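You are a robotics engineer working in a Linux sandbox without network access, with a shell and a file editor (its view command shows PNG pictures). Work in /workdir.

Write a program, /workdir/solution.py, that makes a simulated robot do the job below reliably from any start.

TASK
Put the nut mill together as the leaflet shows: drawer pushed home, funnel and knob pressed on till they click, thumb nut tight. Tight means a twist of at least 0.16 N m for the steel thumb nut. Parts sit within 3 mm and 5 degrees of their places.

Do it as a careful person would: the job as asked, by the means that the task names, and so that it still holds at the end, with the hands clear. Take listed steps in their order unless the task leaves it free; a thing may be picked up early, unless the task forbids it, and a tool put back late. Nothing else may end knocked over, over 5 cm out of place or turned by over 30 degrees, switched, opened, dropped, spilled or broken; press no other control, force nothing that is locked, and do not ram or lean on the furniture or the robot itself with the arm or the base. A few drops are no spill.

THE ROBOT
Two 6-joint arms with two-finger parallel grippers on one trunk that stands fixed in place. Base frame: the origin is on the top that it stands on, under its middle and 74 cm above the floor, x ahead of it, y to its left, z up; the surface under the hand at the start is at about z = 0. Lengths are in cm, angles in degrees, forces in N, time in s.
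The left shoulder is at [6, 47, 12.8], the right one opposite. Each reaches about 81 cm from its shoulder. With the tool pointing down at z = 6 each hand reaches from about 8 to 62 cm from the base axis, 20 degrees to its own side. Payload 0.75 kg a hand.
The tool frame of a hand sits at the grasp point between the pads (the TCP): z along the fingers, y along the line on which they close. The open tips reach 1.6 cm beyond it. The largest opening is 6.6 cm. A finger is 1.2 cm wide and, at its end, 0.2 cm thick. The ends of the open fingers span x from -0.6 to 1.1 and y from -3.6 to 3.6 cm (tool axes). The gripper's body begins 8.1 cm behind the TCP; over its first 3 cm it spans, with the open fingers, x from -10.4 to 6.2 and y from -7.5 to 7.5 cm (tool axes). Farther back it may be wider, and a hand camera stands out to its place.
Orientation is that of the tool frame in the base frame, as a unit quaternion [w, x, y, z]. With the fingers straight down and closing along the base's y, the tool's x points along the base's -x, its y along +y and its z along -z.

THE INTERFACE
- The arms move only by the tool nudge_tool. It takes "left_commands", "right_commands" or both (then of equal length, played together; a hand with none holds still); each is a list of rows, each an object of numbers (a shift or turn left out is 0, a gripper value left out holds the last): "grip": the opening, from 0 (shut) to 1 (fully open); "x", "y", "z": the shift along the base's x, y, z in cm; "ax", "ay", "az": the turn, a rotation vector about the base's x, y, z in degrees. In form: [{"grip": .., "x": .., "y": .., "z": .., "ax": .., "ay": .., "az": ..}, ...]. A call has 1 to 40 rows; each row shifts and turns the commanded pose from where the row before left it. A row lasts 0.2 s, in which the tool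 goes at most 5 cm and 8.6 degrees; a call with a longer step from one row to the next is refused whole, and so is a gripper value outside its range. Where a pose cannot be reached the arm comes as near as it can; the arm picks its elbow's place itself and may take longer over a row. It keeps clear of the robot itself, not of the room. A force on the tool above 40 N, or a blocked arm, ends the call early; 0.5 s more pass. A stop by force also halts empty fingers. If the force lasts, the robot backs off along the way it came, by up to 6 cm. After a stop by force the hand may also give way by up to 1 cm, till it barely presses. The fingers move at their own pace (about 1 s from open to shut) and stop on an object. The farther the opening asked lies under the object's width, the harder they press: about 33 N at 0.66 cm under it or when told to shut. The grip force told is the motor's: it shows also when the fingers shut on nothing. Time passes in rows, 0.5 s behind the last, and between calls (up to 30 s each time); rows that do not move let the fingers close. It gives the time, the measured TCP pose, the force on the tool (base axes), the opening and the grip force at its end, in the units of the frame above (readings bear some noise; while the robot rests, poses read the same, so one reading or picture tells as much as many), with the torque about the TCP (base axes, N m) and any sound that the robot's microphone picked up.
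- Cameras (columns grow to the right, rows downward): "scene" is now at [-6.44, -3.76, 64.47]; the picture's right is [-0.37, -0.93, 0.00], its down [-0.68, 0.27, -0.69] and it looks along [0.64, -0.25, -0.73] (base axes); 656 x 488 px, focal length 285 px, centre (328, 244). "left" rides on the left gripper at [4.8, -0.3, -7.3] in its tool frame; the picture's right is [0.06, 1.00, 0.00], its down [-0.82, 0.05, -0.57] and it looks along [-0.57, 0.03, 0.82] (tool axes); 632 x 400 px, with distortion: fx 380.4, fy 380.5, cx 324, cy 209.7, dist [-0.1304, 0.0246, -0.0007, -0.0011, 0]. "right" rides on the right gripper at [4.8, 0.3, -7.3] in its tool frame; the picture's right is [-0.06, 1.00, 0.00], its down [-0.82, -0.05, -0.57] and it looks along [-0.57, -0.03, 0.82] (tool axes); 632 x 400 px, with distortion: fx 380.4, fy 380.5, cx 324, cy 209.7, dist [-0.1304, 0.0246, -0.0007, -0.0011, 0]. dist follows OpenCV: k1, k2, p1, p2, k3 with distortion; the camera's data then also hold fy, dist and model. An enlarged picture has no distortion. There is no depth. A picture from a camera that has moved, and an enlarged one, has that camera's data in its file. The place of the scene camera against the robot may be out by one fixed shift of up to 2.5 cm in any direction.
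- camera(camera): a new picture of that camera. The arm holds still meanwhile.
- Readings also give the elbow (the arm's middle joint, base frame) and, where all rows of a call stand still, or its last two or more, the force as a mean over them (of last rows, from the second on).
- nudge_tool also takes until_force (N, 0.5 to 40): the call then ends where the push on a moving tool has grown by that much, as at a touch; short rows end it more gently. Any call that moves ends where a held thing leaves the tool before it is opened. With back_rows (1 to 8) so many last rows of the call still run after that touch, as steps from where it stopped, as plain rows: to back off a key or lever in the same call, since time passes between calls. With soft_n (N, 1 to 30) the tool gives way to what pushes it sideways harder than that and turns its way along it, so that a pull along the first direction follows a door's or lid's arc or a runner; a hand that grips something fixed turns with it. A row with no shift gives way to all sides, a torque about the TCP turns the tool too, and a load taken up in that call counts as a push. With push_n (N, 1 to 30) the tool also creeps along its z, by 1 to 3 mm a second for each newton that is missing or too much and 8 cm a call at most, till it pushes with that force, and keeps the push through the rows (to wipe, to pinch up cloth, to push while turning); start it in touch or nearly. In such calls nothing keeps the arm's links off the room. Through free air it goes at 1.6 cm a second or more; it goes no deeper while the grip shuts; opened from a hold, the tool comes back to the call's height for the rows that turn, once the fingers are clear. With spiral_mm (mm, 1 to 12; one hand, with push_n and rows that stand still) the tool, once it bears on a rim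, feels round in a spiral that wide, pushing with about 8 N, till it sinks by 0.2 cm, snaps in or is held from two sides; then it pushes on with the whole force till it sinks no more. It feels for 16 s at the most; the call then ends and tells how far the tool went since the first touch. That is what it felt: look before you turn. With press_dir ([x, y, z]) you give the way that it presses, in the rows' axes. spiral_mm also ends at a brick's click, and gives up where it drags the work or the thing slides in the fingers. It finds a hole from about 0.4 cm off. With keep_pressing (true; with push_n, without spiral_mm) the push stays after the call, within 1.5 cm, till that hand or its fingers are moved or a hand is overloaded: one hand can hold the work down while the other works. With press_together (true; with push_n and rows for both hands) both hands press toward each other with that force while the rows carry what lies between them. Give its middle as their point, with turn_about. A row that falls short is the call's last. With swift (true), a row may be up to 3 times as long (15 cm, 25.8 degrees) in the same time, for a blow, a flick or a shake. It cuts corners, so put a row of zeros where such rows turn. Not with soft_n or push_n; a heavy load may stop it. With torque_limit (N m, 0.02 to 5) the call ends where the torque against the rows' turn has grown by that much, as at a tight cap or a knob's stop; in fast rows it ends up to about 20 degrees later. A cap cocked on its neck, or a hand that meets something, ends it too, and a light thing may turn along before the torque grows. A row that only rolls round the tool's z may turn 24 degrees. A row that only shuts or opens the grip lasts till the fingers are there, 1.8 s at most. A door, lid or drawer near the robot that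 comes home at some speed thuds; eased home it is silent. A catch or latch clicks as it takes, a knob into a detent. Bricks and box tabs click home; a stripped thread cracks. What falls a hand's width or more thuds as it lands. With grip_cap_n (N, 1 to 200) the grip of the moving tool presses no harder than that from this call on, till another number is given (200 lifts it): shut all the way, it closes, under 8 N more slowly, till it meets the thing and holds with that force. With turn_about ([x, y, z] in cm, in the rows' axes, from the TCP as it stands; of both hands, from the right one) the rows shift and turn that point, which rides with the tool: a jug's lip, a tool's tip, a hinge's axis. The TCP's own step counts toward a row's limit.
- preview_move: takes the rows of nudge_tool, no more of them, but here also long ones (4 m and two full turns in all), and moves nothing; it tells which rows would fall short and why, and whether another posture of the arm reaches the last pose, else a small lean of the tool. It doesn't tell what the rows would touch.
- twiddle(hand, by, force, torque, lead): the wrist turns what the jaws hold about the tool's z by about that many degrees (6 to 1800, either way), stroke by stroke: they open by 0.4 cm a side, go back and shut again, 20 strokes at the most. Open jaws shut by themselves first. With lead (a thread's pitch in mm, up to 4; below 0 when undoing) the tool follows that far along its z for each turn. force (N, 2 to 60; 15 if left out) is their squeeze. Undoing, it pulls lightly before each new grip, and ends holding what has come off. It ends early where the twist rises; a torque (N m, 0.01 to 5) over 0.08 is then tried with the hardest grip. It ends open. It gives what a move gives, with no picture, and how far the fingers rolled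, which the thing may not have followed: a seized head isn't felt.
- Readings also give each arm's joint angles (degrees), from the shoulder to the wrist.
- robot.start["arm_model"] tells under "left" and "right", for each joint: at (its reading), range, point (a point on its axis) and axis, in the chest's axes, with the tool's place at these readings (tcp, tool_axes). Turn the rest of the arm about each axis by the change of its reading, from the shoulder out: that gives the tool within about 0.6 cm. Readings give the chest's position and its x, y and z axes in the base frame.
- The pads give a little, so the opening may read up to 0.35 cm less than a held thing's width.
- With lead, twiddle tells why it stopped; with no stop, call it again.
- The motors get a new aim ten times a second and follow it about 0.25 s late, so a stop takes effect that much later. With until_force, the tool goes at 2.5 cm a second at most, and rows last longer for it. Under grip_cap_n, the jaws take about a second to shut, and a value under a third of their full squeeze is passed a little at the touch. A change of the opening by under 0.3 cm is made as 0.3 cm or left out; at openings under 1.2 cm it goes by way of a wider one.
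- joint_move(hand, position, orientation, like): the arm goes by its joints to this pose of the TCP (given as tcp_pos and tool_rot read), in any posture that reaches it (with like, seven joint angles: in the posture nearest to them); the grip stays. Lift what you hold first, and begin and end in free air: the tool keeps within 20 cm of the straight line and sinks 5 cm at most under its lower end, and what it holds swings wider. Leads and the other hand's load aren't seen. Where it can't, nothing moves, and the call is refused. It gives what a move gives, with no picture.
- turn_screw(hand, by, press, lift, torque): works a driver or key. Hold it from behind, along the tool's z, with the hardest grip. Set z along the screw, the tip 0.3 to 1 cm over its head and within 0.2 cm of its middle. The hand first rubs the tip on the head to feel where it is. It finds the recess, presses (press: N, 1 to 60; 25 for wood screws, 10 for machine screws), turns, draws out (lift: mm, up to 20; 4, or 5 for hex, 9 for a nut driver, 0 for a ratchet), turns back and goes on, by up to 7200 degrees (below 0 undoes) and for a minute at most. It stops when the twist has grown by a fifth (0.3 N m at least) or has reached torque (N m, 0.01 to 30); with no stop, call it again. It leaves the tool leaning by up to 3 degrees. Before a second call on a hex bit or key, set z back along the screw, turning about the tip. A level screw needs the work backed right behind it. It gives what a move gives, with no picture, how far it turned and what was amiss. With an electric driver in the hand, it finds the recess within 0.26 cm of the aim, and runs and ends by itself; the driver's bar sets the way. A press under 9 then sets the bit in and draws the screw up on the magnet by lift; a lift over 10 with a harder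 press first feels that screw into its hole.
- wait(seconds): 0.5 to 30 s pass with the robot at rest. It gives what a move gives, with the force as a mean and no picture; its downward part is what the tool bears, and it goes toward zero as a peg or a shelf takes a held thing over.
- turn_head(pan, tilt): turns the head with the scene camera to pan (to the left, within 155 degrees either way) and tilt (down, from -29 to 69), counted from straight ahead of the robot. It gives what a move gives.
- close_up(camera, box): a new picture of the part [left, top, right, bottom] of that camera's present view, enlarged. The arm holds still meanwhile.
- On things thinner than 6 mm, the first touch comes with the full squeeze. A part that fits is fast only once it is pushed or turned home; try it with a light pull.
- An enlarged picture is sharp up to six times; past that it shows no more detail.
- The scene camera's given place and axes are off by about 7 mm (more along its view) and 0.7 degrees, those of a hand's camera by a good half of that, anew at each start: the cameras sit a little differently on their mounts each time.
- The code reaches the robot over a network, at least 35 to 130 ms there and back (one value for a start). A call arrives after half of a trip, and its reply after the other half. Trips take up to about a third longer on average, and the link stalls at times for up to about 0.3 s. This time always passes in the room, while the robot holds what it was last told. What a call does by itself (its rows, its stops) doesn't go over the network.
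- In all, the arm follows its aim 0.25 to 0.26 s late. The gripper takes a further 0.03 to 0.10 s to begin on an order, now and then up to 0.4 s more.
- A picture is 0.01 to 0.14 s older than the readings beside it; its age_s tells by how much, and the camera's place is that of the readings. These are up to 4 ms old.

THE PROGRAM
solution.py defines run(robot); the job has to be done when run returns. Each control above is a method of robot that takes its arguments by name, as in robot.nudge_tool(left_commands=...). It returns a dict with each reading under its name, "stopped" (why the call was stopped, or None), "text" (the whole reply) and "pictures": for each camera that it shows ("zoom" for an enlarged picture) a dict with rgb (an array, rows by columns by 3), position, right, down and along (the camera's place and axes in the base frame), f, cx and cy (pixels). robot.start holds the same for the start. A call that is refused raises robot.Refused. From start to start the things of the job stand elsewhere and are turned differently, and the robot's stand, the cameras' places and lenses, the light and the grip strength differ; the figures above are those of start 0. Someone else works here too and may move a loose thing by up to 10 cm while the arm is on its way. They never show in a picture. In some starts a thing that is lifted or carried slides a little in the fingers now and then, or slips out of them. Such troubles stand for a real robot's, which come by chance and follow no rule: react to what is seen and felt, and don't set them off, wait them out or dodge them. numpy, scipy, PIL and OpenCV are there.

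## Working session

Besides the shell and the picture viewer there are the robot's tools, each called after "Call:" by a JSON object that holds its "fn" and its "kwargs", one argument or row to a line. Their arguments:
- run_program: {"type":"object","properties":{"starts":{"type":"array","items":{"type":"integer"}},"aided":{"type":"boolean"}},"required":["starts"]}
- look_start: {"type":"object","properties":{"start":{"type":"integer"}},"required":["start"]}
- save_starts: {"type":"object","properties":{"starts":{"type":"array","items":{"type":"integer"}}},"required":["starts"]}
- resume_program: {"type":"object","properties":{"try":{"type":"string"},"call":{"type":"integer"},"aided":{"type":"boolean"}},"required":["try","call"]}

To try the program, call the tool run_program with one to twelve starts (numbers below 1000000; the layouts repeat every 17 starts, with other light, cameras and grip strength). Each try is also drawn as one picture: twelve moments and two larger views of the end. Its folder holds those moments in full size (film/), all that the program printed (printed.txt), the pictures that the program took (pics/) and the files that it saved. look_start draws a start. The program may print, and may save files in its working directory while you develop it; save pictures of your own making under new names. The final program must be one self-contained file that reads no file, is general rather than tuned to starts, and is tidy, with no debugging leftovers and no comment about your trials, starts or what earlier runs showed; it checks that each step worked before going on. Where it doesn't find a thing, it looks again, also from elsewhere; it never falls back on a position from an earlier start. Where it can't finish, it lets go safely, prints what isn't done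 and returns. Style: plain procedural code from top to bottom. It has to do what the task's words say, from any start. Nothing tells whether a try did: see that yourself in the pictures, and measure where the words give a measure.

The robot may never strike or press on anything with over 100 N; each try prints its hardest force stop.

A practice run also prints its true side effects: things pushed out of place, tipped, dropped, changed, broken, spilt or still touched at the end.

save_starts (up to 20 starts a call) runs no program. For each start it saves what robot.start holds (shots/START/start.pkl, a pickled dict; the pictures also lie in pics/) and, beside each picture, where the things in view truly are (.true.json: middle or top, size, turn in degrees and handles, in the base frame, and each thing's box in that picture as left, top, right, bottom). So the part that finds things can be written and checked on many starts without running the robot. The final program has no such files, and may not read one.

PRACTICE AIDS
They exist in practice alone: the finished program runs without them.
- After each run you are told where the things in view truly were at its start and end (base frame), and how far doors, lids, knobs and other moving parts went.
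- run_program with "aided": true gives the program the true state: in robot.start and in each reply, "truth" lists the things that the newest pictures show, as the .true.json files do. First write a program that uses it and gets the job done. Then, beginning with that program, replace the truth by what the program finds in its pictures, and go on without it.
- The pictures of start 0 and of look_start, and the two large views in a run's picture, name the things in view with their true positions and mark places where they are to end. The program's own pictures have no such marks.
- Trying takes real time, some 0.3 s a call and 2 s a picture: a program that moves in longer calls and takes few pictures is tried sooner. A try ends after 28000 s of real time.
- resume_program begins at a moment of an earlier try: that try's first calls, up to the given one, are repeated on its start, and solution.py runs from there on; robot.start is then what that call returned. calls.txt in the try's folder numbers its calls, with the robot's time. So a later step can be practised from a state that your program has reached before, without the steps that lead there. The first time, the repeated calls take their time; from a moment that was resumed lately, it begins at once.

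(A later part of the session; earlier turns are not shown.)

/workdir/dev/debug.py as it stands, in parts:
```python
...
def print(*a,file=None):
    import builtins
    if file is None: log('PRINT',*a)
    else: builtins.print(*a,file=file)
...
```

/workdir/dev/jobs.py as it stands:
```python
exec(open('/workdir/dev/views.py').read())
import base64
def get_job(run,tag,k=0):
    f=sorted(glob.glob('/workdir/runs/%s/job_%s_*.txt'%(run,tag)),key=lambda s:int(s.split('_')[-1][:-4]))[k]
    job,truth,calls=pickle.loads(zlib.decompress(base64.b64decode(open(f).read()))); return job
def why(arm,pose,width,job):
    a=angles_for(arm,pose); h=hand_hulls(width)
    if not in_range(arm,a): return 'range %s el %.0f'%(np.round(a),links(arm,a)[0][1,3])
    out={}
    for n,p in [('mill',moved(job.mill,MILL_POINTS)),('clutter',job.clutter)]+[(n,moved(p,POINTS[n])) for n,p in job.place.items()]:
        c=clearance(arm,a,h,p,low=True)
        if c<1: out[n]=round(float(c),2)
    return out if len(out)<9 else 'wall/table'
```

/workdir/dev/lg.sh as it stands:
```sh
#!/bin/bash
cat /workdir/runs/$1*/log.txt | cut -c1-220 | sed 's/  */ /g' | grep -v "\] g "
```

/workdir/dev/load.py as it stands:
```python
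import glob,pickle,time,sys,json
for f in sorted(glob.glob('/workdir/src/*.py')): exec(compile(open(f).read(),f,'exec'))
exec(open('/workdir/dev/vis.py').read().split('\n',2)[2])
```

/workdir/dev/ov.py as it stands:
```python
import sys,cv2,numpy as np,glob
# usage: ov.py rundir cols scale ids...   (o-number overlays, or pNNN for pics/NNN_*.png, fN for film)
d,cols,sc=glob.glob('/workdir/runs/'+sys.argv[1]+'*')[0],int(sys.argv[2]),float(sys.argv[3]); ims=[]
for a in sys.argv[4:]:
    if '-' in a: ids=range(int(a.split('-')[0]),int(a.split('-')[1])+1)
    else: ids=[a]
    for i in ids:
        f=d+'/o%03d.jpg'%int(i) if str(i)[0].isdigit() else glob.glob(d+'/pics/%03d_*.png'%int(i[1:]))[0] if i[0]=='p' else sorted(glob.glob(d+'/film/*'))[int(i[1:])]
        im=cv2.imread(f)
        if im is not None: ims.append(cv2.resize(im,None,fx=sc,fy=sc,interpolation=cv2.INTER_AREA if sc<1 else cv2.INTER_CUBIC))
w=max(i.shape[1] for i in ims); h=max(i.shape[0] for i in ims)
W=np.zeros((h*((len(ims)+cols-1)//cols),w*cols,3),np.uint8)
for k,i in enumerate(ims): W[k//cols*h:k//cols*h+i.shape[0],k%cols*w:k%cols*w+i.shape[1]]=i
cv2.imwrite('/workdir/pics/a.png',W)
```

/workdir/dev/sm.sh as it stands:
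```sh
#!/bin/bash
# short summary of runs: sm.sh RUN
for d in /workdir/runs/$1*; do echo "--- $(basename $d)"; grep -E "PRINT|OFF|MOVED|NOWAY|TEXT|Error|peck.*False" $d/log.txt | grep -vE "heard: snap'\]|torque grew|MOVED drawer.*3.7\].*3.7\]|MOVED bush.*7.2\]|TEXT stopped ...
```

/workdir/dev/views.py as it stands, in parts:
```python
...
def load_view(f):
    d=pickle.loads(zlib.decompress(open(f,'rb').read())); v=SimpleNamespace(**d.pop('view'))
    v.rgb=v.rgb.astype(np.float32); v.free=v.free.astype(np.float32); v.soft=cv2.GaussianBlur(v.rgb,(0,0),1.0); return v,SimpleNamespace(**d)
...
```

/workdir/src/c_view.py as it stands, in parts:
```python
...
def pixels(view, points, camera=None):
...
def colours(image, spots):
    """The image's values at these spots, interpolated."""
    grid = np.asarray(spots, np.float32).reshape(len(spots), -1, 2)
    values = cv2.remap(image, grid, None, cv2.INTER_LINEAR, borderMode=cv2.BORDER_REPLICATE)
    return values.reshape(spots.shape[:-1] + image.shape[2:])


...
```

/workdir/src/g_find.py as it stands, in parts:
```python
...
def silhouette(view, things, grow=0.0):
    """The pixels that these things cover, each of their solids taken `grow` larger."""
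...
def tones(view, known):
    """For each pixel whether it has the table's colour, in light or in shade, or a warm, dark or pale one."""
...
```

Call:
{"fn": "run_program", "kwargs": {
  "starts": [1,5,2,3,4,6,8,12],
  "aided": true
}}

```text
start 1: the program ran to its end; ended at 1328 s after 828 calls; force stops 0; side effects: none; picture: runs/029_start1/film.png
truly, at the start (base frame, cm): red mill body middle [32.1, -17.0, 9.2], turned -90.0 degrees; wooden mill drawer middle [18.5, 2.3, 2.3], turned -122.0 degrees; toothed ring middle [49.3, 12.0, 1.5], turned 171.0 degrees; brass bush middle [39.4, 0.1, 0.5], turned 114.0 degrees; grinding cone middle [14.8, -10.9, 4.3], turned 179.0 degrees; iron crank middle [46.9, -15.4, 1.1], turned 89.0 degrees; black washer middle [4.2, -32.4, 0.4], turned 139.0 degrees; cream feed funnel middle [36.5, -33.2, 3.2], turned 90.0 degrees; wooden crank knob middle [33.3, -48.2, 1.6], turned -88.0 degrees; steel thumb nut middle [11.8, -16.8, 0.8], turned 129.0 degrees; long sleeve middle [46.0, 46.5, 5.6], turned 90.0 degrees; steel spout middle [38.7, 42.7, 2.0], turned 90.0 degrees; hopper middle [44.5, 33.0, 3.9], turned 90.0 degrees; long sleeve middle [46.0, 64.5, 5.6], turned 90.0 degrees; peg board middle [46.0, 55.5, 1.5], turned -90.0 degrees; green portion slide middle [29.5, 35.3, 1.6], turned 0.0 degrees
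truly, at the end (base frame, cm): red mill body middle [32.1, -17.0, 9.2], turned -90.0 degrees; wooden mill drawer middle [34.1, -17.1, 3.7], turned -90.0 degrees; toothed ring middle [36.0, -17.0, 9.0], turned 90.0 degrees; grinding cone middle [36.0, -17.0, 12.0], turned 90.0 degrees; iron crank middle [36.1, -21.1, 15.8], turned -90.0 degrees; black washer middle [36.1, -17.0, 16.8], turned 92.0 degrees; cream feed funnel middle [36.0, -17.0, 10.7], turned 94.0 degrees; wooden crank knob middle [36.1, -25.6, 16.9], turned -59.0 degrees; steel thumb nut middle [36.0, -17.0, 18.0], turned 103.0 degrees; long sleeve middle [46.0, 46.5, 5.6], turned 90.0 degrees; steel spout middle [38.7, 42.7, 2.0], turned 90.0 degrees; filler base middle [27.5, 55.5, 8.7], turned -90.0 degrees; green portion slide middle [29.5, 35.3, 1.6], turned 0.0 degrees; hopper middle [44.5, 33.0, 3.9], turned 90.0 degrees; long sleeve middle [46.0, 64.5, 5.6], turned 90.0 degrees; peg board middle [46.0, 55.5, 1.5], turned -90.0 degrees

start 5: the program ran to its end; ended at 1467 s after 938 calls; force stops 0; side effects: none; picture: runs/029_start5/film.png
truly, at the start (base frame, cm): red mill body middle [30.8, -16.1, 9.2], turned -88.0 degrees; wooden mill drawer middle [35.7, 0.6, 2.3], turned -94.0 degrees; toothed ring middle [22.4, 12.0, 1.5], turned 11.0 degrees; grinding cone middle [35.4, 11.2, 4.3], turned 16.0 degrees; iron crank middle [34.3, -51.3, 1.1], turned 162.0 degrees; black washer middle [9.6, -25.9, 0.4], turned 43.0 degrees; cream feed funnel middle [38.9, -39.9, 3.2], turned 99.0 degrees; wooden crank knob middle [25.6, -35.6, 1.6], turned -14.0 degrees; steel thumb nut middle [24.9, -28.0, 0.8], turned 144.0 degrees; long sleeve middle [46.0,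 46.5, 5.6], turned 90.0 degrees; steel spout middle [38.7, 42.7, 2.0], turned 90.0 degrees; filler base middle [27.5, 55.5, 8.7], turned -90.0 degrees; green portion slide middle [29.5, 35.3, 1.6], turned 0.0 degrees; hopper middle [44.5, 33.0, 3.9], turned 90.0 degrees; peg board middle [46.0, 55.5, 1.5], turned -90.0 degrees; green hopper lid middle [29.5, 23.0, 1.6], turned 90.0 degrees
truly, at the end (base frame, cm): red mill body middle [30.8, -16.1, 9.2], turned -88.0 degrees; wooden mill drawer middle [32.7, -16.1, 3.7], turned -88.0 degrees; toothed ring middle [34.7, -16.0, 9.0], turned -88.0 degrees; grinding cone middle [34.7, -16.0, 12.0], turned 1.0 degrees; iron crank middle [34.8, -20.1, 15.8], turned -89.0 degrees; black washer middle [34.8, -16.1, 16.8], turned -1.0 degrees; cream feed funnel middle [34.7, -16.0, 10.7], turned 122.0 degrees; wooden crank knob middle [34.9, -24.7, 16.9], turned -2.0 degrees; steel thumb nut middle [34.7, -16.0, 18.0], turned 105.0 degrees; long sleeve middle [46.0, 46.5, 5.6], turned 90.0 degrees; steel spout middle [38.7, 42.7, 2.0], turned 90.0 degrees; filler base middle [27.5, 55.5, 8.7], turned -90.0 degrees; green portion slide middle [29.5, 35.3, 1.6], turned 0.0 degrees; hopper middle [44.5, 33.0, 3.9], turned 90.0 degrees; long sleeve middle [46.0, 64.5, 5.6], turned 90.0 degrees; peg board middle [46.0, 55.5, 1.5], turned -90.0 degrees

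start 2: the program ran to its end; ended at 1011 s after 621 calls; force stops 0; side effects: none; picture: runs/029_start2/film.png
truly, at the start (base frame, cm): red mill body middle [32.1, -16.2, 9.2], turned -93.0 degrees; wooden mill drawer middle [15.1, 4.4, 2.3], turned 177.0 degrees; toothed ring middle [38.3, 11.2, 1.5], turned 21.0 degrees; brass bush middle [46.4, -11.1, 0.5], turned 135.0 degrees; grinding cone middle [46.0, 16.8, 4.3], turned 15.0 degrees; iron crank middle [21.3, -34.1, 1.1], turned 97.0 degrees; black washer middle [35.8, -0.2, 0.4], turned -89.0 degrees; cream feed funnel middle [42.8, -37.7, 3.2], turned -164.0 degrees; wooden crank knob middle [11.5, -15.2, 1.6], turned 119.0 degrees; steel thumb nut middle [33.7, -49.4, 0.8], turned -30.0 degrees; green hopper lid middle [29.5, 23.0, 1.6], turned 90.0 degrees; hopper middle [44.5, 33.0, 3.9], turned 90.0 degrees; leaflet middle [61.4, -20.8, 13.3], turned -90.0 degrees; green portion slide middle [29.5, 35.3, 1.6], turned 0.0 degrees; steel spout middle [38.7, 42.7, 2.0], turned 90.0 degrees; long sleeve middle [46.0, 46.5, 5.6], turned 90.0 degrees
truly, at the end (base frame, cm): red mill body middle [32.1, -16.2, 9.2], turned -93.0 degrees; wooden mill drawer middle [34.0, -16.4, 3.7], turned -93.0 degrees; toothed ring middle [36.0, -16.4, 9.0], turned -93.0 degrees; grinding cone middle [36.0, -16.4, 12.0], turned -2.0 degrees; iron crank middle [35.9, -20.5, 15.8], turned -92.0 degrees; black washer middle [36.1, -16.4, 16.8], turned -118.0 degrees; cream feed funnel middle [36.0, -16.4, 10.7], turned -153.0 degrees; wooden crank knob middle [35.7, -25.0, 16.9], turned 47.0 degrees; steel thumb nut middle [36.0, -16.4, 18.0], turned 8.0 degrees; long sleeve middle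 [46.0, 46.5, 5.6], turned 90.0 degrees; steel spout middle [38.7, 42.7, 2.0], turned 90.0 degrees; filler base middle [27.5, 55.5, 8.7], turned -90.0 degrees; green portion slide middle [29.5, 35.3, 1.6], turned 0.0 degrees; hopper middle [44.5, 33.0, 3.9], turned 90.0 degrees; long sleeve middle [46.0, 64.5, 5.6], turned 90.0 degrees; peg board middle [46.0, 55.5, 1.5], turned -90.0 degrees

start 3: the program ran to its end; ended at 1128 s after 714 calls; force stops 0; side effects: none; picture: runs/029_start3/film.png
truly, at the start (base frame, cm): red mill body middle [31.7, -15.1, 9.2], turned -78.0 degrees; wooden mill drawer middle [21.6, 5.3, 2.3], turned 49.0 degrees; toothed ring middle [36.8, 1.3, 1.5], turned -167.0 degrees; brass bush middle [40.7, 8.7, 0.5], turned -11.0 degrees; grinding cone middle [35.5, 11.0, 4.3], turned 12.0 degrees; iron crank middle [22.4, -32.4, 1.1], turned 95.0 degrees; black washer middle [14.4, -35.4, 0.4], turned -5.0 degrees; cream feed funnel middle [37.5, -37.4, 3.2], turned -7.0 degrees; wooden crank knob middle [24.2, -41.9, 1.6], turned 138.0 degrees; steel thumb nut middle [12.5, -22.4, 0.8], turned -167.0 degrees; long sleeve middle [46.0, 46.5, 5.6], turned 90.0 degrees; steel spout middle [38.7, 42.7, 2.0], turned 90.0 degrees; hopper middle [44.5, 33.0, 3.9], turned 90.0 degrees; peg board middle [46.0, 55.5, 1.5], turned -90.0 degrees; green portion slide middle [29.5, 35.3, 1.6], turned 0.0 degrees; long sleeve middle [46.0, 64.5, 5.6], turned 90.0 degrees
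truly, at the end (base frame, cm): red mill body middle [31.7, -15.1, 9.2], turned -78.0 degrees; wooden mill drawer middle [33.7, -14.7, 3.7], turned -78.0 degrees; toothed ring middle [35.5, -14.3, 9.0], turned 102.0 degrees; brass bush middle [35.6, -14.2, 7.2], turned 43.0 degrees; grinding cone middle [35.6, -14.2, 12.0], turned 12.0 degrees; iron crank middle [36.4, -18.3, 15.8], turned -78.0 degrees; black washer middle [35.6, -14.2, 16.8], turned 4.0 degrees; cream feed funnel middle [35.5, -14.2, 10.7], turned -1.0 degrees; wooden crank knob middle [37.4, -22.7, 16.9], turned 158.0 degrees; steel thumb nut middle [35.5, -14.2, 18.0], turned 164.0 degrees; long sleeve middle [46.0, 46.5, 5.6], turned 90.0 degrees; steel spout middle [38.7, 42.7, 2.0], turned 90.0 degrees; filler base middle [27.5, 55.5, 8.7], turned -90.0 degrees; green portion slide middle [29.5, 35.3, 1.6], turned 0.0 degrees; hopper middle [44.5, 33.0, 3.9], turned 90.0 degrees; long sleeve middle [46.0, 64.5, 5.6], turned 90.0 degrees

start 4: the program ran to its end; ended at 1177 s after 732 calls; force stops 0; side effects: none; picture: runs/029_start4/film.png
truly, at the start (base frame, cm): red mill body middle [33.5, -16.0, 9.2], turned -88.0 degrees; wooden mill drawer middle [29.6, -0.5, 2.3], turned -90.0 degrees; toothed ring middle [44.5, -0.1, 1.5], turned 130.0 degrees; brass bush middle [33.0, 8.3, 0.5], turned -160.0 degrees; grinding cone middle [43.5, 13.2, 4.3], turned -122.0 degrees; iron crank middle [37.4, -48.8, 1.1], turned 1.0 degrees; black washer middle [46.2, -29.2, 0.4], turned 152.0 degrees; cream feed funnel middle [34.6, -37.3, 3.2], turned 106.0 degrees; wooden crank knob middle [13.3, -32.3, 1.6], turned -89.0 degrees; steel thumb nut middle [18.2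, -27.5, 0.8], turned 20.0 degrees; green hopper lid middle [29.5, 23.0, 1.6], turned 90.0 degrees; leaflet middle [61.2, -19.4, 13.3], turned -90.0 degrees; hopper middle [44.5, 33.0, 3.9], turned 90.0 degrees; green portion slide middle [29.5, 35.3, 1.6], turned 0.0 degrees
truly, at the end (base frame, cm): red mill body middle [33.4, -16.0, 9.2], turned -88.0 degrees; wooden mill drawer middle [35.4, -15.9, 3.7], turned -88.0 degrees; toothed ring middle [37.3, -15.9, 9.0], turned 92.0 degrees; brass bush middle [37.3, -15.9, 7.2], turned 146.0 degrees; grinding cone middle [37.4, -15.9, 12.0], turned -179.0 degrees; iron crank middle [37.5, -20.0, 15.8], turned -89.0 degrees; black washer middle [37.4, -15.9, 16.8], turned 130.0 degrees; cream feed funnel middle [37.3, -15.9, 10.7], turned 122.0 degrees; wooden crank knob middle [37.6, -24.5, 16.9], turned -138.0 degrees; steel thumb nut middle [37.3, -15.9, 18.0], turned -7.0 degrees; long sleeve middle [46.0, 46.5, 5.6], turned 90.0 degrees; steel spout middle [38.7, 42.7, 2.0], turned 90.0 degrees; filler base middle [27.5, 55.5, 8.7], turned -90.0 degrees; green portion slide middle [29.5, 35.3, 1.6], turned 0.0 degrees; hopper middle [44.5, 33.0, 3.9], turned 90.0 degrees; long sleeve middle [46.0, 64.5, 5.6], turned 90.0 degrees

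start 6: the program ran to its end; ended at 1052 s after 651 calls; force stops 0; side effects: none; picture: runs/029_start6/film.png
truly, at the start (base frame, cm): red mill body middle [26.6, -17.6, 9.2], turned -94.0 degrees; wooden mill drawer middle [20.2, -0.1, 2.3], turned 87.0 degrees; toothed ring middle [37.7, -0.6, 1.5], turned -41.0 degrees; grinding cone middle [30.2, 10.0, 4.3], turned 104.0 degrees; iron crank middle [20.8, -39.1, 1.1], turned 161.0 degrees; black washer middle [12.5, -31.0, 0.4], turned -46.0 degrees; cream feed funnel middle [36.0, -38.5, 3.2], turned 71.0 degrees; wooden crank knob middle [6.7, -21.9, 1.6], turned 51.0 degrees; steel thumb nut middle [23.8, -32.1, 0.8], turned -74.0 degrees; long sleeve middle [41.0, 46.5, 5.6], turned 90.0 degrees; steel spout middle [33.7, 42.7, 2.0], turned 90.0 degrees; hopper middle [39.5, 33.0, 3.9], turned 90.0 degrees; peg board middle [41.0, 55.5, 1.5], turned -90.0 degrees; leaflet middle [56.9, 55.5, 13.3], turned -90.0 degrees; long sleeve middle [41.0, 64.5, 5.6], turned 90.0 degrees; green portion slide middle [24.5, 35.3, 1.6], turned 0.0 degrees
truly, at the end (base frame, cm): red mill body middle [26.6, -17.6, 9.2], turned -94.0 degrees; wooden mill drawer middle [28.6, -17.9, 3.7], turned -94.0 degrees; toothed ring middle [30.5, -18.0, 9.0], turned -94.0 degrees; brass bush middle [30.6, -17.9, 7.2], turned -13.0 degrees; grinding cone middle [30.6, -17.9, 12.0], turned 85.0 degrees; iron crank middle [30.2, -22.0, 15.8], turned -95.0 degrees; black washer middle [30.6, -18.0, 16.8], turned -76.0 degrees; cream feed funnel middle [30.5, -17.9, 10.7], turned 106.0 degrees; wooden crank knob middle [29.8, -26.5, 16.9], turned 5.0 degrees; steel thumb nut middle [30.5, -17.9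, 18.0], turned -18.0 degrees; long sleeve middle [41.0, 46.5, 5.6], turned 90.0 degrees; steel spout middle [33.7, 42.7, 2.0], turned 90.0 degrees; hopper middle [39.5, 33.0, 3.9], turned 90.0 degrees; green portion slide middle [24.5, 35.3, 1.6], turned 0.0 degrees; filler base middle [22.5, 55.5, 8.7], turned -90.0 degrees; long sleeve middle [41.0, 64.5, 5.6], turned 90.0 degrees

start 8: the program ran to its end; ended at 1140 s after 703 calls; force stops 0; side effects: none; picture: runs/029_start8/film.png
truly, at the start (base frame, cm): red mill body middle [28.8, -13.3, 9.2], turned -87.0 degrees; wooden mill drawer middle [16.2, 4.5, 2.3], turned 95.0 degrees; toothed ring middle [32.1, 1.0, 1.5], turned 83.0 degrees; brass bush middle [16.4, 14.5, 0.5], turned 53.0 degrees; grinding cone middle [30.2, 9.4, 4.3], turned 39.0 degrees; iron crank middle [27.1, -28.8, 1.1], turned -90.0 degrees; black washer middle [25.2, -40.2, 0.4], turned 157.0 degrees; cream feed funnel middle [38.5, -35.8, 3.2], turned 111.0 degrees; wooden crank knob middle [9.7, -15.4, 1.6], turned 137.0 degrees; steel thumb nut middle [8.1, -31.3, 0.8], turned 116.0 degrees; long sleeve middle [41.0, 46.5, 5.6], turned 90.0 degrees; steel spout middle [33.7, 42.7, 2.0], turned 90.0 degrees; hopper middle [39.5, 33.0, 3.9], turned 90.0 degrees; peg board middle [41.0, 55.5, 1.5], turned -90.0 degrees; leaflet middle [56.9, 55.5, 13.3], turned -90.0 degrees; long sleeve middle [41.0, 64.5, 5.6], turned 90.0 degrees
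truly, at the end (base frame, cm): red mill body middle [28.8, -13.3, 9.2], turned -87.0 degrees; wooden mill drawer middle [30.7, -13.4, 3.7], turned -87.0 degrees; toothed ring middle [32.7, -13.2, 9.0], turned 92.0 degrees; grinding cone middle [32.7, -13.2, 12.0], turned 1.0 degrees; iron crank middle [32.8, -17.3, 15.8], turned -89.0 degrees; black washer middle [32.7, -13.2, 16.8], turned 173.0 degrees; cream feed funnel middle [32.7, -13.2, 10.7], turned 110.0 degrees; wooden crank knob middle [32.9, -21.8, 16.9], turned 108.0 degrees; steel thumb nut middle [32.7, -13.2, 18.0], turned 102.0 degrees; long sleeve middle [41.0, 46.5, 5.6], turned 90.0 degrees; steel spout middle [33.7, 42.7, 2.0], turned 90.0 degrees; hopper middle [39.5, 33.0, 3.9], turned 90.0 degrees; green portion slide middle [24.5, 35.3, 1.6], turned 0.0 degrees; filler base middle [22.5, 55.5, 8.7], turned -90.0 degrees; peg board middle [41.0, 55.5, 1.5], turned -90.0 degrees; leaflet middle [56.9, 55.5, 13.3], turned -90.0 degrees

start 12: the program ran to its end; ended at 1341 s after 812 calls; force stops 0; side effects: none; picture: runs/029_start12/film.png
truly, at the start (base frame, cm): red mill body middle [33.2, -18.0, 9.2], turned -89.0 degrees; wooden mill drawer middle [21.2, 2.2, 2.3], turned -173.0 degrees; toothed ring middle [43.7, -3.0, 1.5], turned -95.0 degrees; brass bush middle [37.6, 11.1, 0.5], turned 137.0 degrees; grinding cone middle [43.9, 18.0, 4.3], turned 19.0 degrees; iron crank middle [47.7, -46.6, 1.1], turned -175.0 degrees; black washer middle [48.4, -12.9, 0.4], turned -110.0 degrees; cream feed funnel middle [42.0, -35.8, 3.2], turned 82.0 degrees; wooden crank knob middle [48.1, -22.0, 1.6], turned -130.0 degrees; steel thumb nut middle [14.0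, -35.0, 0.8], turned 77.0 degrees; leaflet middle [61.9, -17.0, 13.3], turned -90.0 degrees; green hopper lid middle [29.5, 23.0, 1.6], turned 90.0 degrees; hopper middle [44.5, 33.0, 3.9], turned 90.0 degrees; green portion slide middle [29.5, 35.3, 1.6], turned 0.0 degrees
truly, at the end (base frame, cm): red mill body middle [33.2, -18.1, 9.2], turned -89.0 degrees; wooden mill drawer middle [35.1, -18.1, 3.7], turned -89.0 degrees; toothed ring middle [37.0, -18.0, 9.0], turned -90.0 degrees; grinding cone middle [37.1, -18.0, 12.0], turned 0.0 degrees; iron crank middle [37.1, -22.1, 15.8], turned -90.0 degrees; black washer middle [37.1, -18.0, 16.8], turned 125.0 degrees; cream feed funnel middle [37.1, -18.0, 10.7], turned 79.0 degrees; wooden crank knob middle [37.1, -26.6, 16.9], turned -147.0 degrees; steel thumb nut middle [37.1, -18.0, 18.0], turned 91.0 degrees; long sleeve middle [46.0, 46.5, 5.6], turned 90.0 degrees; steel spout middle [38.7, 42.7, 2.0], turned 90.0 degrees; green portion slide middle [29.5, 35.3, 1.6], turned 0.0 degrees; filler base middle [27.5, 55.5, 8.7], turned -90.0 degrees; hopper middle [44.5, 33.0, 3.9], turned 90.0 degrees; long sleeve middle [46.0, 64.5, 5.6], turned 90.0 degrees; peg board middle [46.0, 55.5, 1.5], turned -90.0 degrees
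```

```bash
cd /workdir; dev/sm.sh 029; cp -r src /workdir/src_v1; ls runs/029_start1 | grep -v -E "^(o[0-9]|v[0-9]|job_)"; du -sh runs; df -h /workdir | tail -1
```

```text
--- 029_start1
[54] OFF ring -0.12 -0.12 -0.05 -0.00 -0.00 82.26
[107] MOVED nut [11.8, -16.8, 0.8] [13.8, -25.7, 0.8] tilt 0
[114] PRINT Trying again: the nut is not in the hand.
[269] PRINT Trying again:  in row 6 (left hand): the held thing left the tool.
      2 [339] PRINT Trying again: the ring cannot be fitted as it sits in the hand.
[828] PRINT The nut mill is assembled.
[828] SEAT knob -0.05 sup 0.98 -0.03 -0.00 -0.00 -0.38 0.07 120.25 true ('0.02 0.10 -0.21 31.00', 4) o 115
--- 029_start12
[51] OFF crank -0.00 -0.08 0.00 0.00 0.00 -88.92
[224] PRINT Trying again: the ring cannot be fitted as it sits in the hand.
[239] OFF crank 0.01 -0.08 0.00 0.00 0.00 -88.96
[260] PRINT Trying again: the ring cannot be fitted as it sits in the hand.
[560] PRINT Trying again: the fingers met something on their way to the washer.
[812] PRINT The nut mill is assembled.
[812] SEAT knob -0.03 sup 0.93 -0.00 -0.08 -0.05 -0.53 -0.14 39.52 true ('-0.01 -0.15 -0.21 -58.00', 4) o 111
--- 029_start2
[621] PRINT The nut mill is assembled.
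[621] SEAT knob -0.06 sup 0.96 -0.00 0.04 -0.01 -0.67 -0.36 20.47 true ('0.02 0.16 -0.21 140.00', 4) o 81
--- 029_start3
[494] peck crank False 1.32
[714] PRINT The nut mill is assembled.
[714] SEAT knob 0.03 sup 0.97 0.09 0.02 -0.12 -0.54 1.58 99.66 true ('0.04 0.10 -0.21 -124.00', 4) o 85
--- 029_start4
[212] PRINT Trying again:  in row 2 (right hand): the held thing left the tool.
[254] PRINT Trying again: the ring cannot be fitted as it sits in the hand.
[552] MOVED nut [18.2, -27.5, 0.8] [12.6, -22.8, 0.8] tilt 0
[553] MOVED nut [12.6, -22.8, 0.8] [11.6, -22.0, 0.8] tilt 0
[554] PRINT Trying again: the nut is not where it was.
[732] PRINT The nut mill is assembled.
[732] SEAT knob -0.04 sup 0.88 -0.02 -0.10 0.01 -0.43 -0.31 39.84 true ('0.06 0.00 -0.21 -50.00', 4) o 104
--- 029_start5
[289] peck ring False 1.41
[308] peck ring False 1.36
[347] peck ring False 1.54
[369] peck ring False 1.53
[400] peck ring False 1.44
[430] peck ring False 1.41
[442] MOVED ring [9.3, -12.4, 4.1] [8.8, -11.9, 1.5] tilt 0
[443] PRINT Trying again: the ring cannot be fitted as it sits in the hand.
      2 [572] PRINT Trying again: there is no room for the hand at the crank.
[938] PRINT The nut mill is assembled.
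[938] SEAT knob -0.05 sup 0.92 -0.03 -0.13 0.01 -0.90 0.22 99.35 true ('0.16 -0.10 -0.21 86.00', 4) o 109
--- 029_start6
[72] MOVED knob [6.7, -21.9, 1.6] [2.6, -16.2, 1.6] tilt 0
[73] PRINT Trying again: the knob is not where it was.
[224] PRINT Trying again: the ring cannot be fitted as it sits in the hand.
[434] peck crank False 1.33
[651] PRINT The nut mill is assembled.
[651] SEAT knob -0.08 sup 0.96 0.03 -0.09 -0.13 -0.19 0.11 39.39 true ('0.07 -0.09 -0.21 99.00', 4) o 90
--- 029_start8
[238] PRINT Trying again: the ring cannot be fitted as it sits in the hand.
[703] PRINT The nut mill is assembled.
[703] SEAT knob -0.05 sup 0.97 -0.02 -0.23 -0.01 -0.51 0.16 59.39 true ('0.12 -0.25 -0.21 -165.00', 4) o 93
calls.pkl
calls.txt
film
film.png
log.txt
pics
printed.txt
solution.py
2.4G	runs
/dev/vda        252G  3.8G   78G   5% /
```

```bash
cd /workdir; ls runs/029_start2/film; grep -E "SEAT (crank|washer|nut|knob)" runs/029_start2/log.txt | cut -c1-130; python3 -c "
from PIL import Image
im=Image.open('runs/029_start2/film.png'); print(im.size); w,h=im.size; im.crop((0,int(h*.58),w,h)).save('pics/a.png')"
```

```text
00_0s.png
01_24s.png
02_77s.png
03_114s.png
04_166s.png
05_233s.png
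06_360s.png
07_498s.png
08_650s.png
09_764s.png
10_898s.png
11_1011s.png
[429] SEAT crank 0.03 sup 0.77 0.03 -0.02 0.03 -0.60 3.92 3.96 true ('0.05 -0.06 -0.64 4.00', 4) o 53
[462] SEAT washer 0.06 sup 0.82 -0.03 -0.02 0.06 0.98 0.57 -20.00 true ('0.01 0.00 -0.06 -107.00', 3) o 59
[492] SEAT nut 0.83 sup 0.88 -0.00 -0.01 0.83 0.33 0.07 -100.00 true ('0.01 0.00 0.70 -128.00', 0) o 65
[575] SEAT nut 0.14 sup 0.83 -0.01 0.01 0.14 0.24 0.25 -100.00 true ('0.01 0.00 0.00 11.00', 0) o 68
[605] SEAT knob -0.01 sup 0.93 0.08 0.01 0.01 -0.72 -0.09 20.14 true ('0.12 0.06 -0.11 140.00', 4) o 75
[620] SEAT knob -0.07 sup 0.93 0.01 0.06 -0.02 -0.55 -0.33 20.57 true ('0.02 0.16 -0.21 140.00', 4) o 78
[621] SEAT knob -0.06 sup 0.96 -0.00 0.04 -0.01 -0.67 -0.36 20.47 true ('0.02 0.16 -0.21 140.00', 4) o 81
(1280, 1000)
```

View /workdir/pics/a.png

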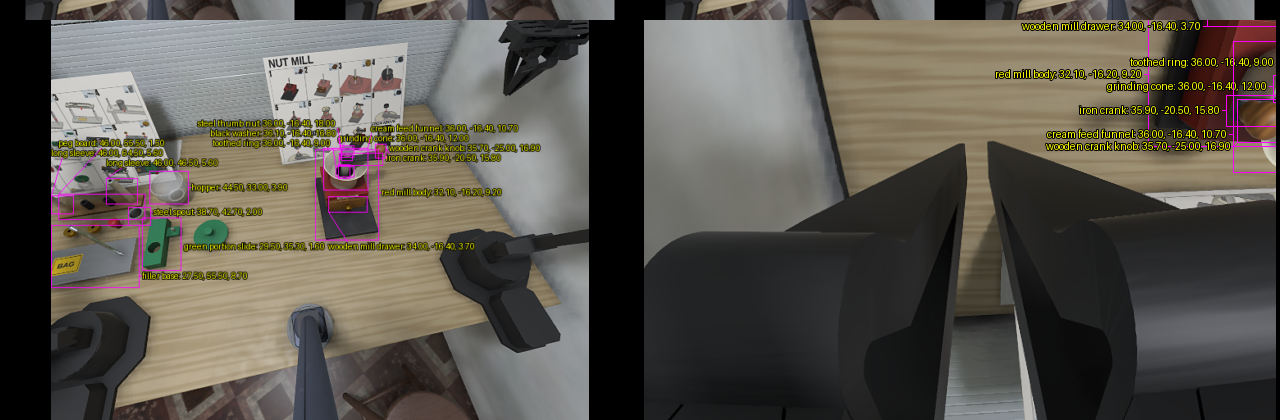

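```bash
cd /workdir; cat > dev/t9.py <<'E'
exec(open('/workdir/dev/jobs.py').read())
for run in ('029_start2','029_start3','029_start8','029_start6'):
  for tag in ('washer','nut','knob'):
    f=sorted(glob.glob('/workdir/runs/%s/job_%s_*.txt'%(run,tag)))[0]
    job,T,calls=pickle.loads(zlib.decompress(base64.b64decode(open(f).read())))
    print(run[4:],tag,[(n,T[n]['foot_top_z'],T[n]['tilt']) for n in ('cone','crank','washer','nut') if T[n]['centre'][2]>8])
print(T['crank'],T['cone'])
E
python3 dev/t9.py; grep -E "\] crank " runs/029_start2/log.txt | cut -c1-100
```

```text
start2 washer [('cone', [7.7, 16.4], 1), ('crank', [14.3, 17.3], 4)]
start2 nut [('cone', [7.7, 16.4], 1), ('crank', [14.3, 17.3], 4), ('washer', [16.3, 17.3], 3)]
start2 knob [('cone', [7.7, 16.4], 1), ('crank', [14.4, 17.2], 4), ('washer', [16.3, 17.3], 3), ('nut', [17.2, 18.8], 0)]
start3 washer [('cone', [7.7, 16.4], 1), ('crank', [14.3, 17.3], 4)]
start3 nut [('cone', [7.7, 16.4], 1), ('crank', [14.3, 17.3], 4), ('washer', [16.3, 17.3], 3)]
start3 knob [('cone', [7.7, 16.4], 1), ('crank', [14.4, 17.2], 4), ('washer', [16.3, 17.2], 3), ('nut', [17.2, 18.8], 0)]
start8 washer [('cone', [7.7, 16.4], 1), ('crank', [14.3, 17.3], 4)]
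start8 nut [('cone', [7.7, 16.4], 1), ('crank', [14.3, 17.3], 4), ('washer', [16.3, 17.3], 3)]
start8 knob [('cone', [7.7, 16.4], 1), ('crank', [14.4, 17.2], 4), ('washer', [16.3, 17.2], 3), ('nut', [17.2, 18.8], 0)]
start6 washer [('cone', [7.7, 16.4], 1), ('crank', [14.3, 17.3], 4)]
start6 nut [('cone', [7.7, 16.4], 1), ('crank', [14.3, 17.3], 4), ('washer', [16.3, 17.3], 3)]
start6 knob [('cone', [7.7, 16.4], 1), ('crank', [14.4, 17.3], 4), ('washer', [16.3, 17.2], 3), ('nut', [17.2, 18.8], 0)]
{'name': 'iron crank', 'centre': [30.0, -22.0, 15.8], 'size': [11.1, 3.0, 2.2], 'yaw': -98.0, 'tilt': 4, 'foot_top_z': [14.4, 17.3]} {'name': 'grinding cone', 'centre': [30.6, -17.9, 12.0], 'size': [3.3, 3.1, 8.6], 'yaw': 82.0, 'tilt': 1, 'foot_top_z': [7.7, 16.4]}
[589] crank right 0.82 288 -0.03 -0.04 0.03 -0.73 3.93 0.94 o 72
[605] crank scene 0.79 255 -0.01 0.00 0.05 -0.87 3.70 0.17 o 74
[620] crank scene 0.76 252 -0.01 0.01 0.05 -0.92 3.48 0.61 o 77
[621] crank scene 0.76 255 -0.01 0.01 0.05 -0.98 3.42 0.51 o 80
```

```bash
cd /workdir; for s in 6 8; do dev/lg.sh 029_start$s | sed -n '/===== ring/,/===== cone/p' | grep -v "settle\|advance True\|clutter\|spot scene" | cut -c1-120; done
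```

```text
[198] ===== ring t 353.2 345
[198] take right ring cost 0.0 [ 56. 51. 46. -2. 84. -36.]
[201] fit_near ring 0.78 688 0.00 0.03 -0.01 -0.54 o 25
[215] grip ring w 5.51 0.82 651 -0.02 0.00 -0.04 0.38 -0.24 0.12 o 26
[217] grip ring w 5.51 0.8 653 0.00 -0.00 -0.00 0.05 0.02 0.06 o 27
[224] PRINT Trying again: the ring cannot be fitted as it sits in the hand.
[231] mill scene True 0.93 804 -0.00 0.00 -0.00 o 28
[232] mill scene True 0.93 804 0.00 -0.00 -0.00 o 29
[232] SEAT ring None sup 0.88 16.64 16.63 -7.47 0.00 0.00 33.41 true ('16.56 16.59 -7.47 -146.00', 0) o 30
[241] ===== ring t 403.4 430
[241] take right ring cost 0.0 [79. 31. 82. -2. 67. 6.]
[243] fit_near ring 0.77 697 -0.06 0.01 0.00 -0.17 o 33
[255] grip ring w 5.51 0.82 642 -0.01 0.00 -0.06 0.22 -0.28 0.05 o 34
[257] grip ring w 5.51 0.81 644 0.00 -0.00 -0.00 -0.00 -0.01 -0.07 o 35
[258] mill right True 0.91 237 0.00 0.06 -0.16 o 36
[275] peck ring True 0.04
[279] mill scene True 0.96 697 -0.01 -0.06 0.18 o 37
[279] SEAT ring -0.05 sup 0.76 -0.04 -0.01 -0.05 0.43 -0.40 1.30 true ('-0.03 -0.01 0.03 -180.00', 0) o 38
[279] ===== cone t 481.1 497
[217] ===== ring t 377.6 342
[217] take right ring cost 0.0 [61. 45. 56. 0. 79. 8.]
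[220] fit_near ring 0.78 700 -0.02 -0.03 -0.00 1.39 o 25
[227] grip ring w 5.47 0.83 656 -0.03 0.02 -0.02 -0.01 -0.34 0.39 o 26
[229] grip ring w 5.47 0.79 664 -0.00 0.00 0.00 -0.04 0.00 0.27 o 27
[238] PRINT Trying again: the ring cannot be fitted as it sits in the hand.
[245] mill scene True 0.9 789 0.00 -0.00 0.00 o 28
[246] mill scene True 0.91 790 0.00 0.00 0.00 o 29
[246] SEAT ring None sup 0.0 2.38 23.78 -7.47 0.00 0.00 27.46 true ('2.44 23.80 -7.47 27.00', 0) o 30
[257] ===== ring t 425.7 426
[257] take right ring cost 0.0 [ 85. 10. 116. 0. 54. 9.]
[259] fit_near ring 0.77 690 0.01 -0.16 0.01 0.21 o 33
[267] grip ring w 5.51 0.8 638 -0.01 0.01 -0.02 0.11 -0.48 -0.06 o 34
[269] grip ring w 5.51 0.8 637 -0.00 0.00 -0.00 0.05 0.01 -0.01 o 35
[270] mill right True 0.93 258 -0.07 -0.02 -0.10 o 36
[288] peck ring True 0.03
[292] mill scene True 0.92 680 0.06 0.01 0.11 o 37
[292] SEAT ring -0.05 sup 0.8 -0.04 -0.00 -0.05 0.61 -0.36 0.92 true ('-0.10 0.00 0.03 -1.00', 0) o 38
[292] ===== cone t 498.0 491
```

```bash
cd /workdir; dev/lg.sh 029_start5 | sed -n '/===== ring/,/===== cone/p' | grep -v "settle\|advance\|clutter\|spot scene" | cut -c1-110 | head -50;  dev/lg.sh 029_start1 | sed -n '/===== ring/,/===== cone/p' | grep -v "settle\|advance\|clutter\|spot scene\|mill scene" | cut -c1-110 | head -24
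```

```text
[215] ===== ring t 370.6 345
[215] relay ring left 15.00 -0.00 0
[215] take left ring cost 0.0 [-66. 15. 109. 1. 54. -17.]
[217] fit_near ring 0.84 664 -0.09 -0.24 0.08 0.14 o 22
[229] grip ring w 5.54 0.84 648 0.00 0.00 -0.08 -0.12 -0.16 0.18 o 23
[231] grip ring w 5.54 0.83 645 0.00 -0.00 -0.00 -0.02 0.01 0.03 o 24
[238] take right ring cost 0.0 [ 79. 31. 82. -0. 66. -40.]
[242] fit_near ring 0.72 693 0.08 0.15 -0.10 -0.05 o 25
[258] grip ring w 5.54 0.78 668 -0.00 0.00 -0.04 0.16 -0.00 -0.10 o 26
[260] grip ring w 5.54 0.81 674 0.00 -0.00 -0.00 0.05 -0.06 0.12 o 27
[261] mill right True 0.92 225 -0.04 0.03 -0.32 o 28
[289] peck ring False 1.41
[308] peck ring False 1.36
[312] grip ring w 5.41 0.78 657 0.01 0.00 -0.23 -0.03 -0.85 -1.48 o 29
[313] mill right True 0.88 257 -0.03 -0.05 0.06 o 30
[347] peck ring False 1.54
[369] peck ring False 1.53
[400] peck ring False 1.44
[430] peck ring False 1.41
[434] grip ring w 5.44 0.72 581 -0.01 -0.00 -0.19 -0.49 -16.14 1.18 o 31
[435] nudge_tool TEXT None ["right hand out of reach, approached as far as the arm can: row 4 (row 4: the arm 
[436] nudge_tool TEXT None ["right hand out of reach, approached as far as the arm can: row 1 (row 1: the arm 
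[437] nudge_tool TEXT None ["right hand out of reach, approached as far as the arm can: row 1 (row 1: the arm 
[438] nudge_tool TEXT None ["right hand out of reach, approached as far as the arm can: row 1 (row 1: the arm 
[439] nudge_tool TEXT None ["right hand out of reach, approached as far as the arm can: row 1 (row 1: the arm 
[440] nudge_tool TEXT None ["right hand out of reach, approached as far as the arm can: row 1 (row 1: the arm 
[442] MOVED ring [9.3, -12.4, 4.1] [8.8, -11.9, 1.5] tilt 0
[443] PRINT Trying again: the ring cannot be fitted as it sits in the hand.
[451] mill scene True 0.94 781 0.06 0.00 0.23 o 32
[452] mill scene True 0.94 777 0.00 -0.00 0.00 o 33
[452] SEAT ring None sup 0.0 4.57 25.31 -7.47 -0.00 -0.00 -91.66 true ('4.97 25.74 -7.47 -98.00', 0) o 34
[462] ===== ring t 669.3 702
[462] take right ring cost 0.0 [ 87. 11. 115. -0. 54. -27.]
[464] fit_near ring 0.75 692 -0.12 -0.06 -0.06 -0.17 o 37
[472] grip ring w 5.54 0.81 668 -0.02 0.00 -0.02 -0.08 -0.08 0.04 o 38
[474] grip ring w 5.54 0.81 669 0.00 -0.00 0.00 0.06 -0.01 0.09 o 39
[475] mill right True 0.86 246 -0.08 0.00 -0.26 o 40
[494] peck ring True 0.00
[498] mill scene True 0.96 682 0.08 -0.00 0.27 o 41
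[498] SEAT ring -0.05 sup 0.78 -0.03 -0.00 -0.05 0.53 -0.31 0.75 true ('-0.04 -0.00 0.03 -180.00', 0) o 42
[498] ===== cone t 749.4 760
[254] ===== ring t 443.8 412
[254] relay ring left 21.00 0.00 150
[254] take left ring cost 0.0 [-38. 47. 52. -2. 80. -0.]
[256] fit_near ring 0.79 693 0.03 0.19 0.03 -0.80 o 29
[268] grip ring w 5.49 0.79 664 0.03 -0.01 -0.07 -0.09 0.09 0.12 o 30
[269] nudge_tool TEXT stopped in row 6 (left hand): the held thing left the tool; the commanded pose is now th
[269] PRINT Trying again: the left arm was stopped: stopped in row 6 (left hand): the held thing left the tool
[274] nudge_tool TEXT None ['left hand out of reach, approached as far as the arm can: row 5 (row 5: the arm i
[278] SEAT ring None sup 0.37 0.00 0.00 0.00 0.00 0.00 0.00 true ('23.80 -4.20 -7.47 77.00', 0) o 33
[287] ===== ring t 480.2 476
[287] relay ring left 21.00 0.00 150
[287] take left ring cost 0.0 [-49. 40. 66. -2. 73. 8.]
[290] fit_near ring 0.81 681 0.03 0.16 0.04 -0.98 o 36
[301] grip ring w 5.49 0.81 644 -0.01 -0.01 -0.07 0.09 0.17 -1.11 o 37
[303] grip ring w 5.49 0.8 639 0.00 -0.00 0.00 0.02 -0.02 0.00 o 38
[312] take right ring cost 0.0 [ 73. 34. 77. -0. 69. -15.]
[316] fit_near ring 0.76 702 0.06 -0.09 -0.09 -0.31 o 39
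[328] grip ring w 5.55 0.77 689 -0.02 -0.00 -0.03 -0.04 -0.09 -0.14 o 40
[330] grip ring w 5.55 0.78 689 0.00 0.00 0.00 -0.00 -0.03 0.08 o 41
[339] PRINT Trying again: the ring cannot be fitted as it sits in the hand.
[348] SEAT ring None sup 0.73 17.01 14.89 -7.47 0.00 0.00 59.54 true ('16.90 14.90 -7.47 60.00', 0) o 44
[357] ===== ring t 590.1 580
[357] take right ring cost 0.0 [ 73. 34. 77. -0. 69. -14.]
[359] fit_near ring 0.76 682 -0.04 -0.00 -0.05 -0.03 o 47
```

```bash
cd /workdir; python3 dev/ov.py 029_start5 3 0.75 25 27 28 29 31 39;  sed -n '/^\[261\]/,/^\[290\]/p' runs/029_start5/log.txt | cut -c1-90 | sed 's/  */ /g' | tail -26
```

```text
[273] g 0.06 -0.04 0.03 z 11.97 F 3 3 1 w 5.47
[273] advance True 2 0.07 -0.03 -0.02 F 2.80 3.20 0.60 part z 9.76
[274] settle True 1 -0.02 0.02 -0.11
[275] g -0.03 -0.04 -0.03 z 11.60 F 2 1 3 w 5.47
[276] g 0.07 -0.00 -0.00 z 11.40 F 2 2 3 w 5.47
[277] g 0.03 -0.02 0.14 z 11.34 F 2 1 10 w 5.47
[278] g 0.03 -0.02 0.20 z 11.34 F -0 -1 11 w 5.47
[279] g -0.00 -0.00 -0.19 z 11.35 F 4 4 3 w 5.47
[279] advance False 5 0.05 -0.04 0.26 F 3.80 3.80 3.10 part z 9.14
[280] g 0.01 0.01 0.59 z 11.34 F -1 -2 16 w 5.47
[281] g -0.03 0.01 -0.34 z 11.35 F -2 -3 -0 w 5.47
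[281] advance False 2 0.02 -0.03 1.67 F -2.50 -3.10 -0.40 part z 9.13
[282] g 0.10 0.06 0.54 z 11.29 F -0 -1 17 w 5.47
[283] g -0.04 -0.02 -0.31 z 11.30 F 2 2 2 w 5.47
[283] advance False 2 0.06 0.01 1.61 F 2.40 1.50 2.20 part z 9.08
[284] g 0.04 0.09 0.49 z 11.19 F -1 -2 17 w 5.44
[285] g -0.03 -0.02 -0.28 z 11.20 F 3 2 5 w 5.44
[285] advance False 2 0.01 0.07 1.51 F 2.70 2.30 4.80 part z 8.98
[286] g 0.07 -0.00 0.53 z 11.13 F -4 -6 16 w 5.44
[287] g -0.01 -0.00 -0.32 z 11.13 F -1 -2 4 w 5.41
[287] advance False 2 0.06 -0.01 1.45 F -0.80 -2.20 4.40 part z 8.91
[288] g 0.07 0.04 0.56 z 11.09 F -2 -4 20 w 5.41
[289] g 0.02 -0.03 -0.33 z 11.10 F -1 -2 8 w 5.41
[289] advance False 2 0.09 0.01 1.42 F -0.80 -2.50 8.10 part z 8.88
[289] peck ring False 1.41
[290] g -0.07 -0.06 -1.18 z 11.27 F -1 -1 -7 w 5.41
```

View /workdir/pics/a.png

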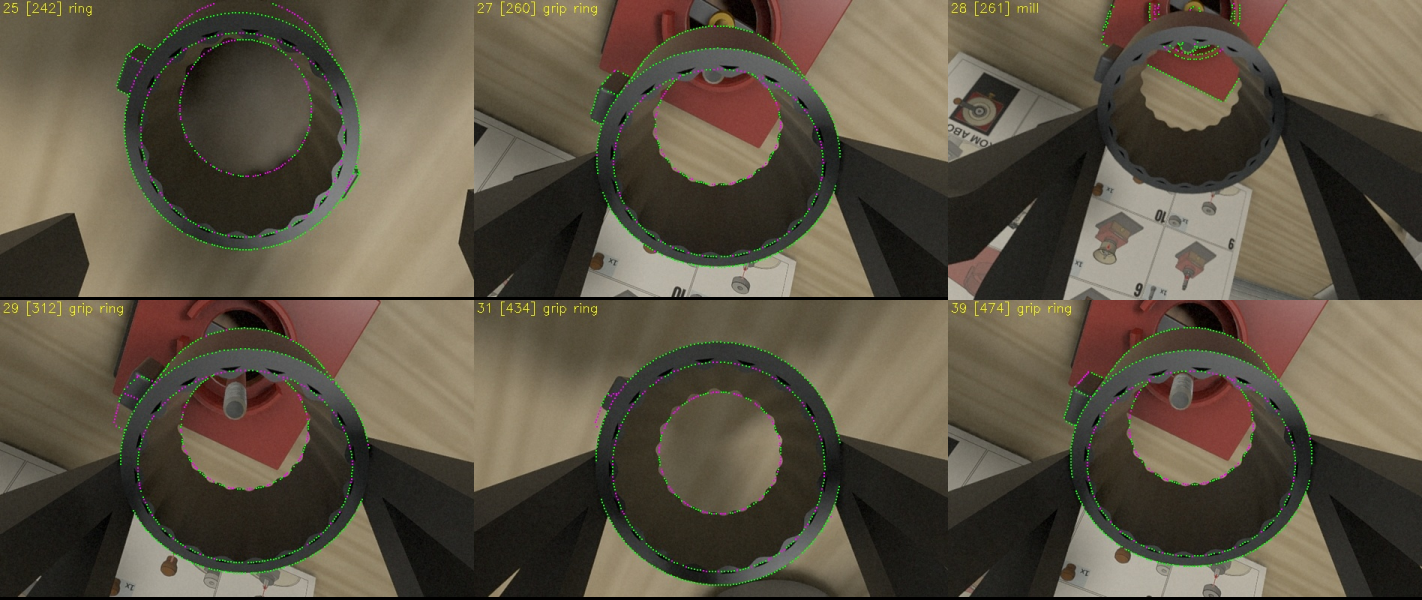

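```bash
cd /workdir; cat > dev/slips.py <<'E'
import glob,pickle,sys
for d in sorted(sum((glob.glob('/workdir/runs/%s*'%a) for a in sys.argv[1:]),[])):
    f=open(d+'/calls.pkl','rb'); C=[]
    while 1:
        try: C.append(pickle.load(f))
        except EOFError: break
    for i,(c,k,r) in enumerate(C):
        if r.get('stopped') and 'left the tool' in r['stopped']:
            h='left' if 'left_commands' in k else 'right'
            p=[x[2] for x in C[:i] if h+'_tcp_pos' in x[2]][-1]
            print(d[-11:],i+1,h,len(k[h+'_commands']),r['stopped'][:17],p[h+'_tcp_pos'],r[h+'_tcp_pos'],p[h+'_gripper_width'],r[h+'_gripper_width'],[l for l in r['text'].split('\n') if l.startswith('heard')])
E
python3 dev/slips.py 028 029; sed -n '/^\[54[0-9]\] take/,/^\[561\]/p' runs/029_start12/log.txt | cut -c1-120 | sed 's/  */ /g' | tail -6; grep -B2 -A6 "take right washer" runs/029_start12/log.txt | cut -c1-110 | sed 's/  */ /g' | head -24
cat > dev/t9.py <<'E'
exec(open('/workdir/dev/views.py').read())
for run in ('029_start2','029_start6','028_start9'):
    for f in sorted(glob.glob('/workdir/runs/%s/v00[4-6]*.pkz'%run)):
        v,d=load_view(f)
        if d.kind=='wide': break
    t=tones(v,silhouette(v,v.blockers,.3))
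    out=[]
    for x in (28,36,44):
        ys=np.arange(-55,-72,-.25); u=pixels(v,np.c_[0*ys+x,ys,0*ys]); s=colours((t>0).astype(np.float32),u)>.5; out.append(ys[np.argmax(s)])
    print(run,out)
E
python3 dev/t9.py
```

```text
/028_start1 93 right 6 stopped in row 6  [14.84, -10.6, 6.62] [14.82, -10.74, 12.8] 1.99 0.0 []
/028_start5 248 right 6 stopped in row 6  [15.11, 0.84, 3.5] [15.11, 0.89, 9.73] 5.54 0.0 []
/029_start1 269 left 15 stopped in row 6  [49.47, 11.8, 10.14] [38.11, 3.7, 8.64] 5.49 0.0 []
/029_start4 212 right 2 stopped in row 2  [11.96, -9.04, 4.92] [12.29, -8.66, 4.89] 5.54 0.0 []
[806] settle True 3 0.01 -0.00 0.01
[808] settle True 0 -0.03 -0.01 -0.04
[812] mill scene True 0.96 807 0.00 -0.00 0.00 o 109
[812] crank scene 0.71 250 0.01 0.06 0.02 -0.65 3.73 -0.46 o 110
[812] SEAT knob -0.03 sup 0.93 -0.00 -0.08 -0.05 -0.53 -0.14 39.52 true ('-0.01 -0.15 -0.21 -58.00', 4) o 111
[812] PRINT The nut mill is assembled.
[547] SEAT crank 0.03 sup 0.75 0.02 -0.02 0.03 0.06 4.01 0.18 true ('0.12 -0.07 -0.64 0.00', 4) o 76
[547] ===== washer t 917.0 893
[547] take right washer cost 0.0 [ 40. 44. 62. -1. 72. -124.]
[550] fit_near washer 0.81 478 0.14 -0.04 0.07 0.00 o 77
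[556] settle False 4 -0.20 0.07 -0.30
[560] advance False 4 -0.07 -0.07 0.22 F -1.20 4.40 -8.00 
[560] PRINT Trying again: the fingers met something on their way to the washer.
[567] mill scene True 0.94 881 -0.00 -0.00 0.00 o 78
[569] mill scene True 0.94 881 -0.00 -0.00 -0.00 o 79
--
[576] clutter 2758 o 82
[576] ===== washer t 956.5 943
[576] take right washer cost 0.0 [ 40. 44. 62. -1. 73. -125.]
[579] fit_near washer 0.81 466 0.01 -0.01 0.02 0.00 o 83
[581] settle True 0 0.07 0.06 0.25
[583] advance True 2 -0.28 0.13 -0.47 F -1.50 0.50 3.50 
[587] settle False 4 -0.16 0.26 -0.10
[590] grip washer w 2.46 0.87 520 0.02 -0.00 0.01 -0.13 -0.00 -0.00 o 84
[592] grip washer w 2.46 0.84 540 -0.00 -0.00 0.01 0.06 0.05 -0.00 o 85
029_start2 [np.float64(-60.75), np.float64(-60.75), np.float64(-60.75)]
029_start6 [np.float64(-60.75), np.float64(-60.75), np.float64(-60.75)]
028_start9 [np.float64(-66.25), np.float64(-66.25), np.float64(-66.25)]
```

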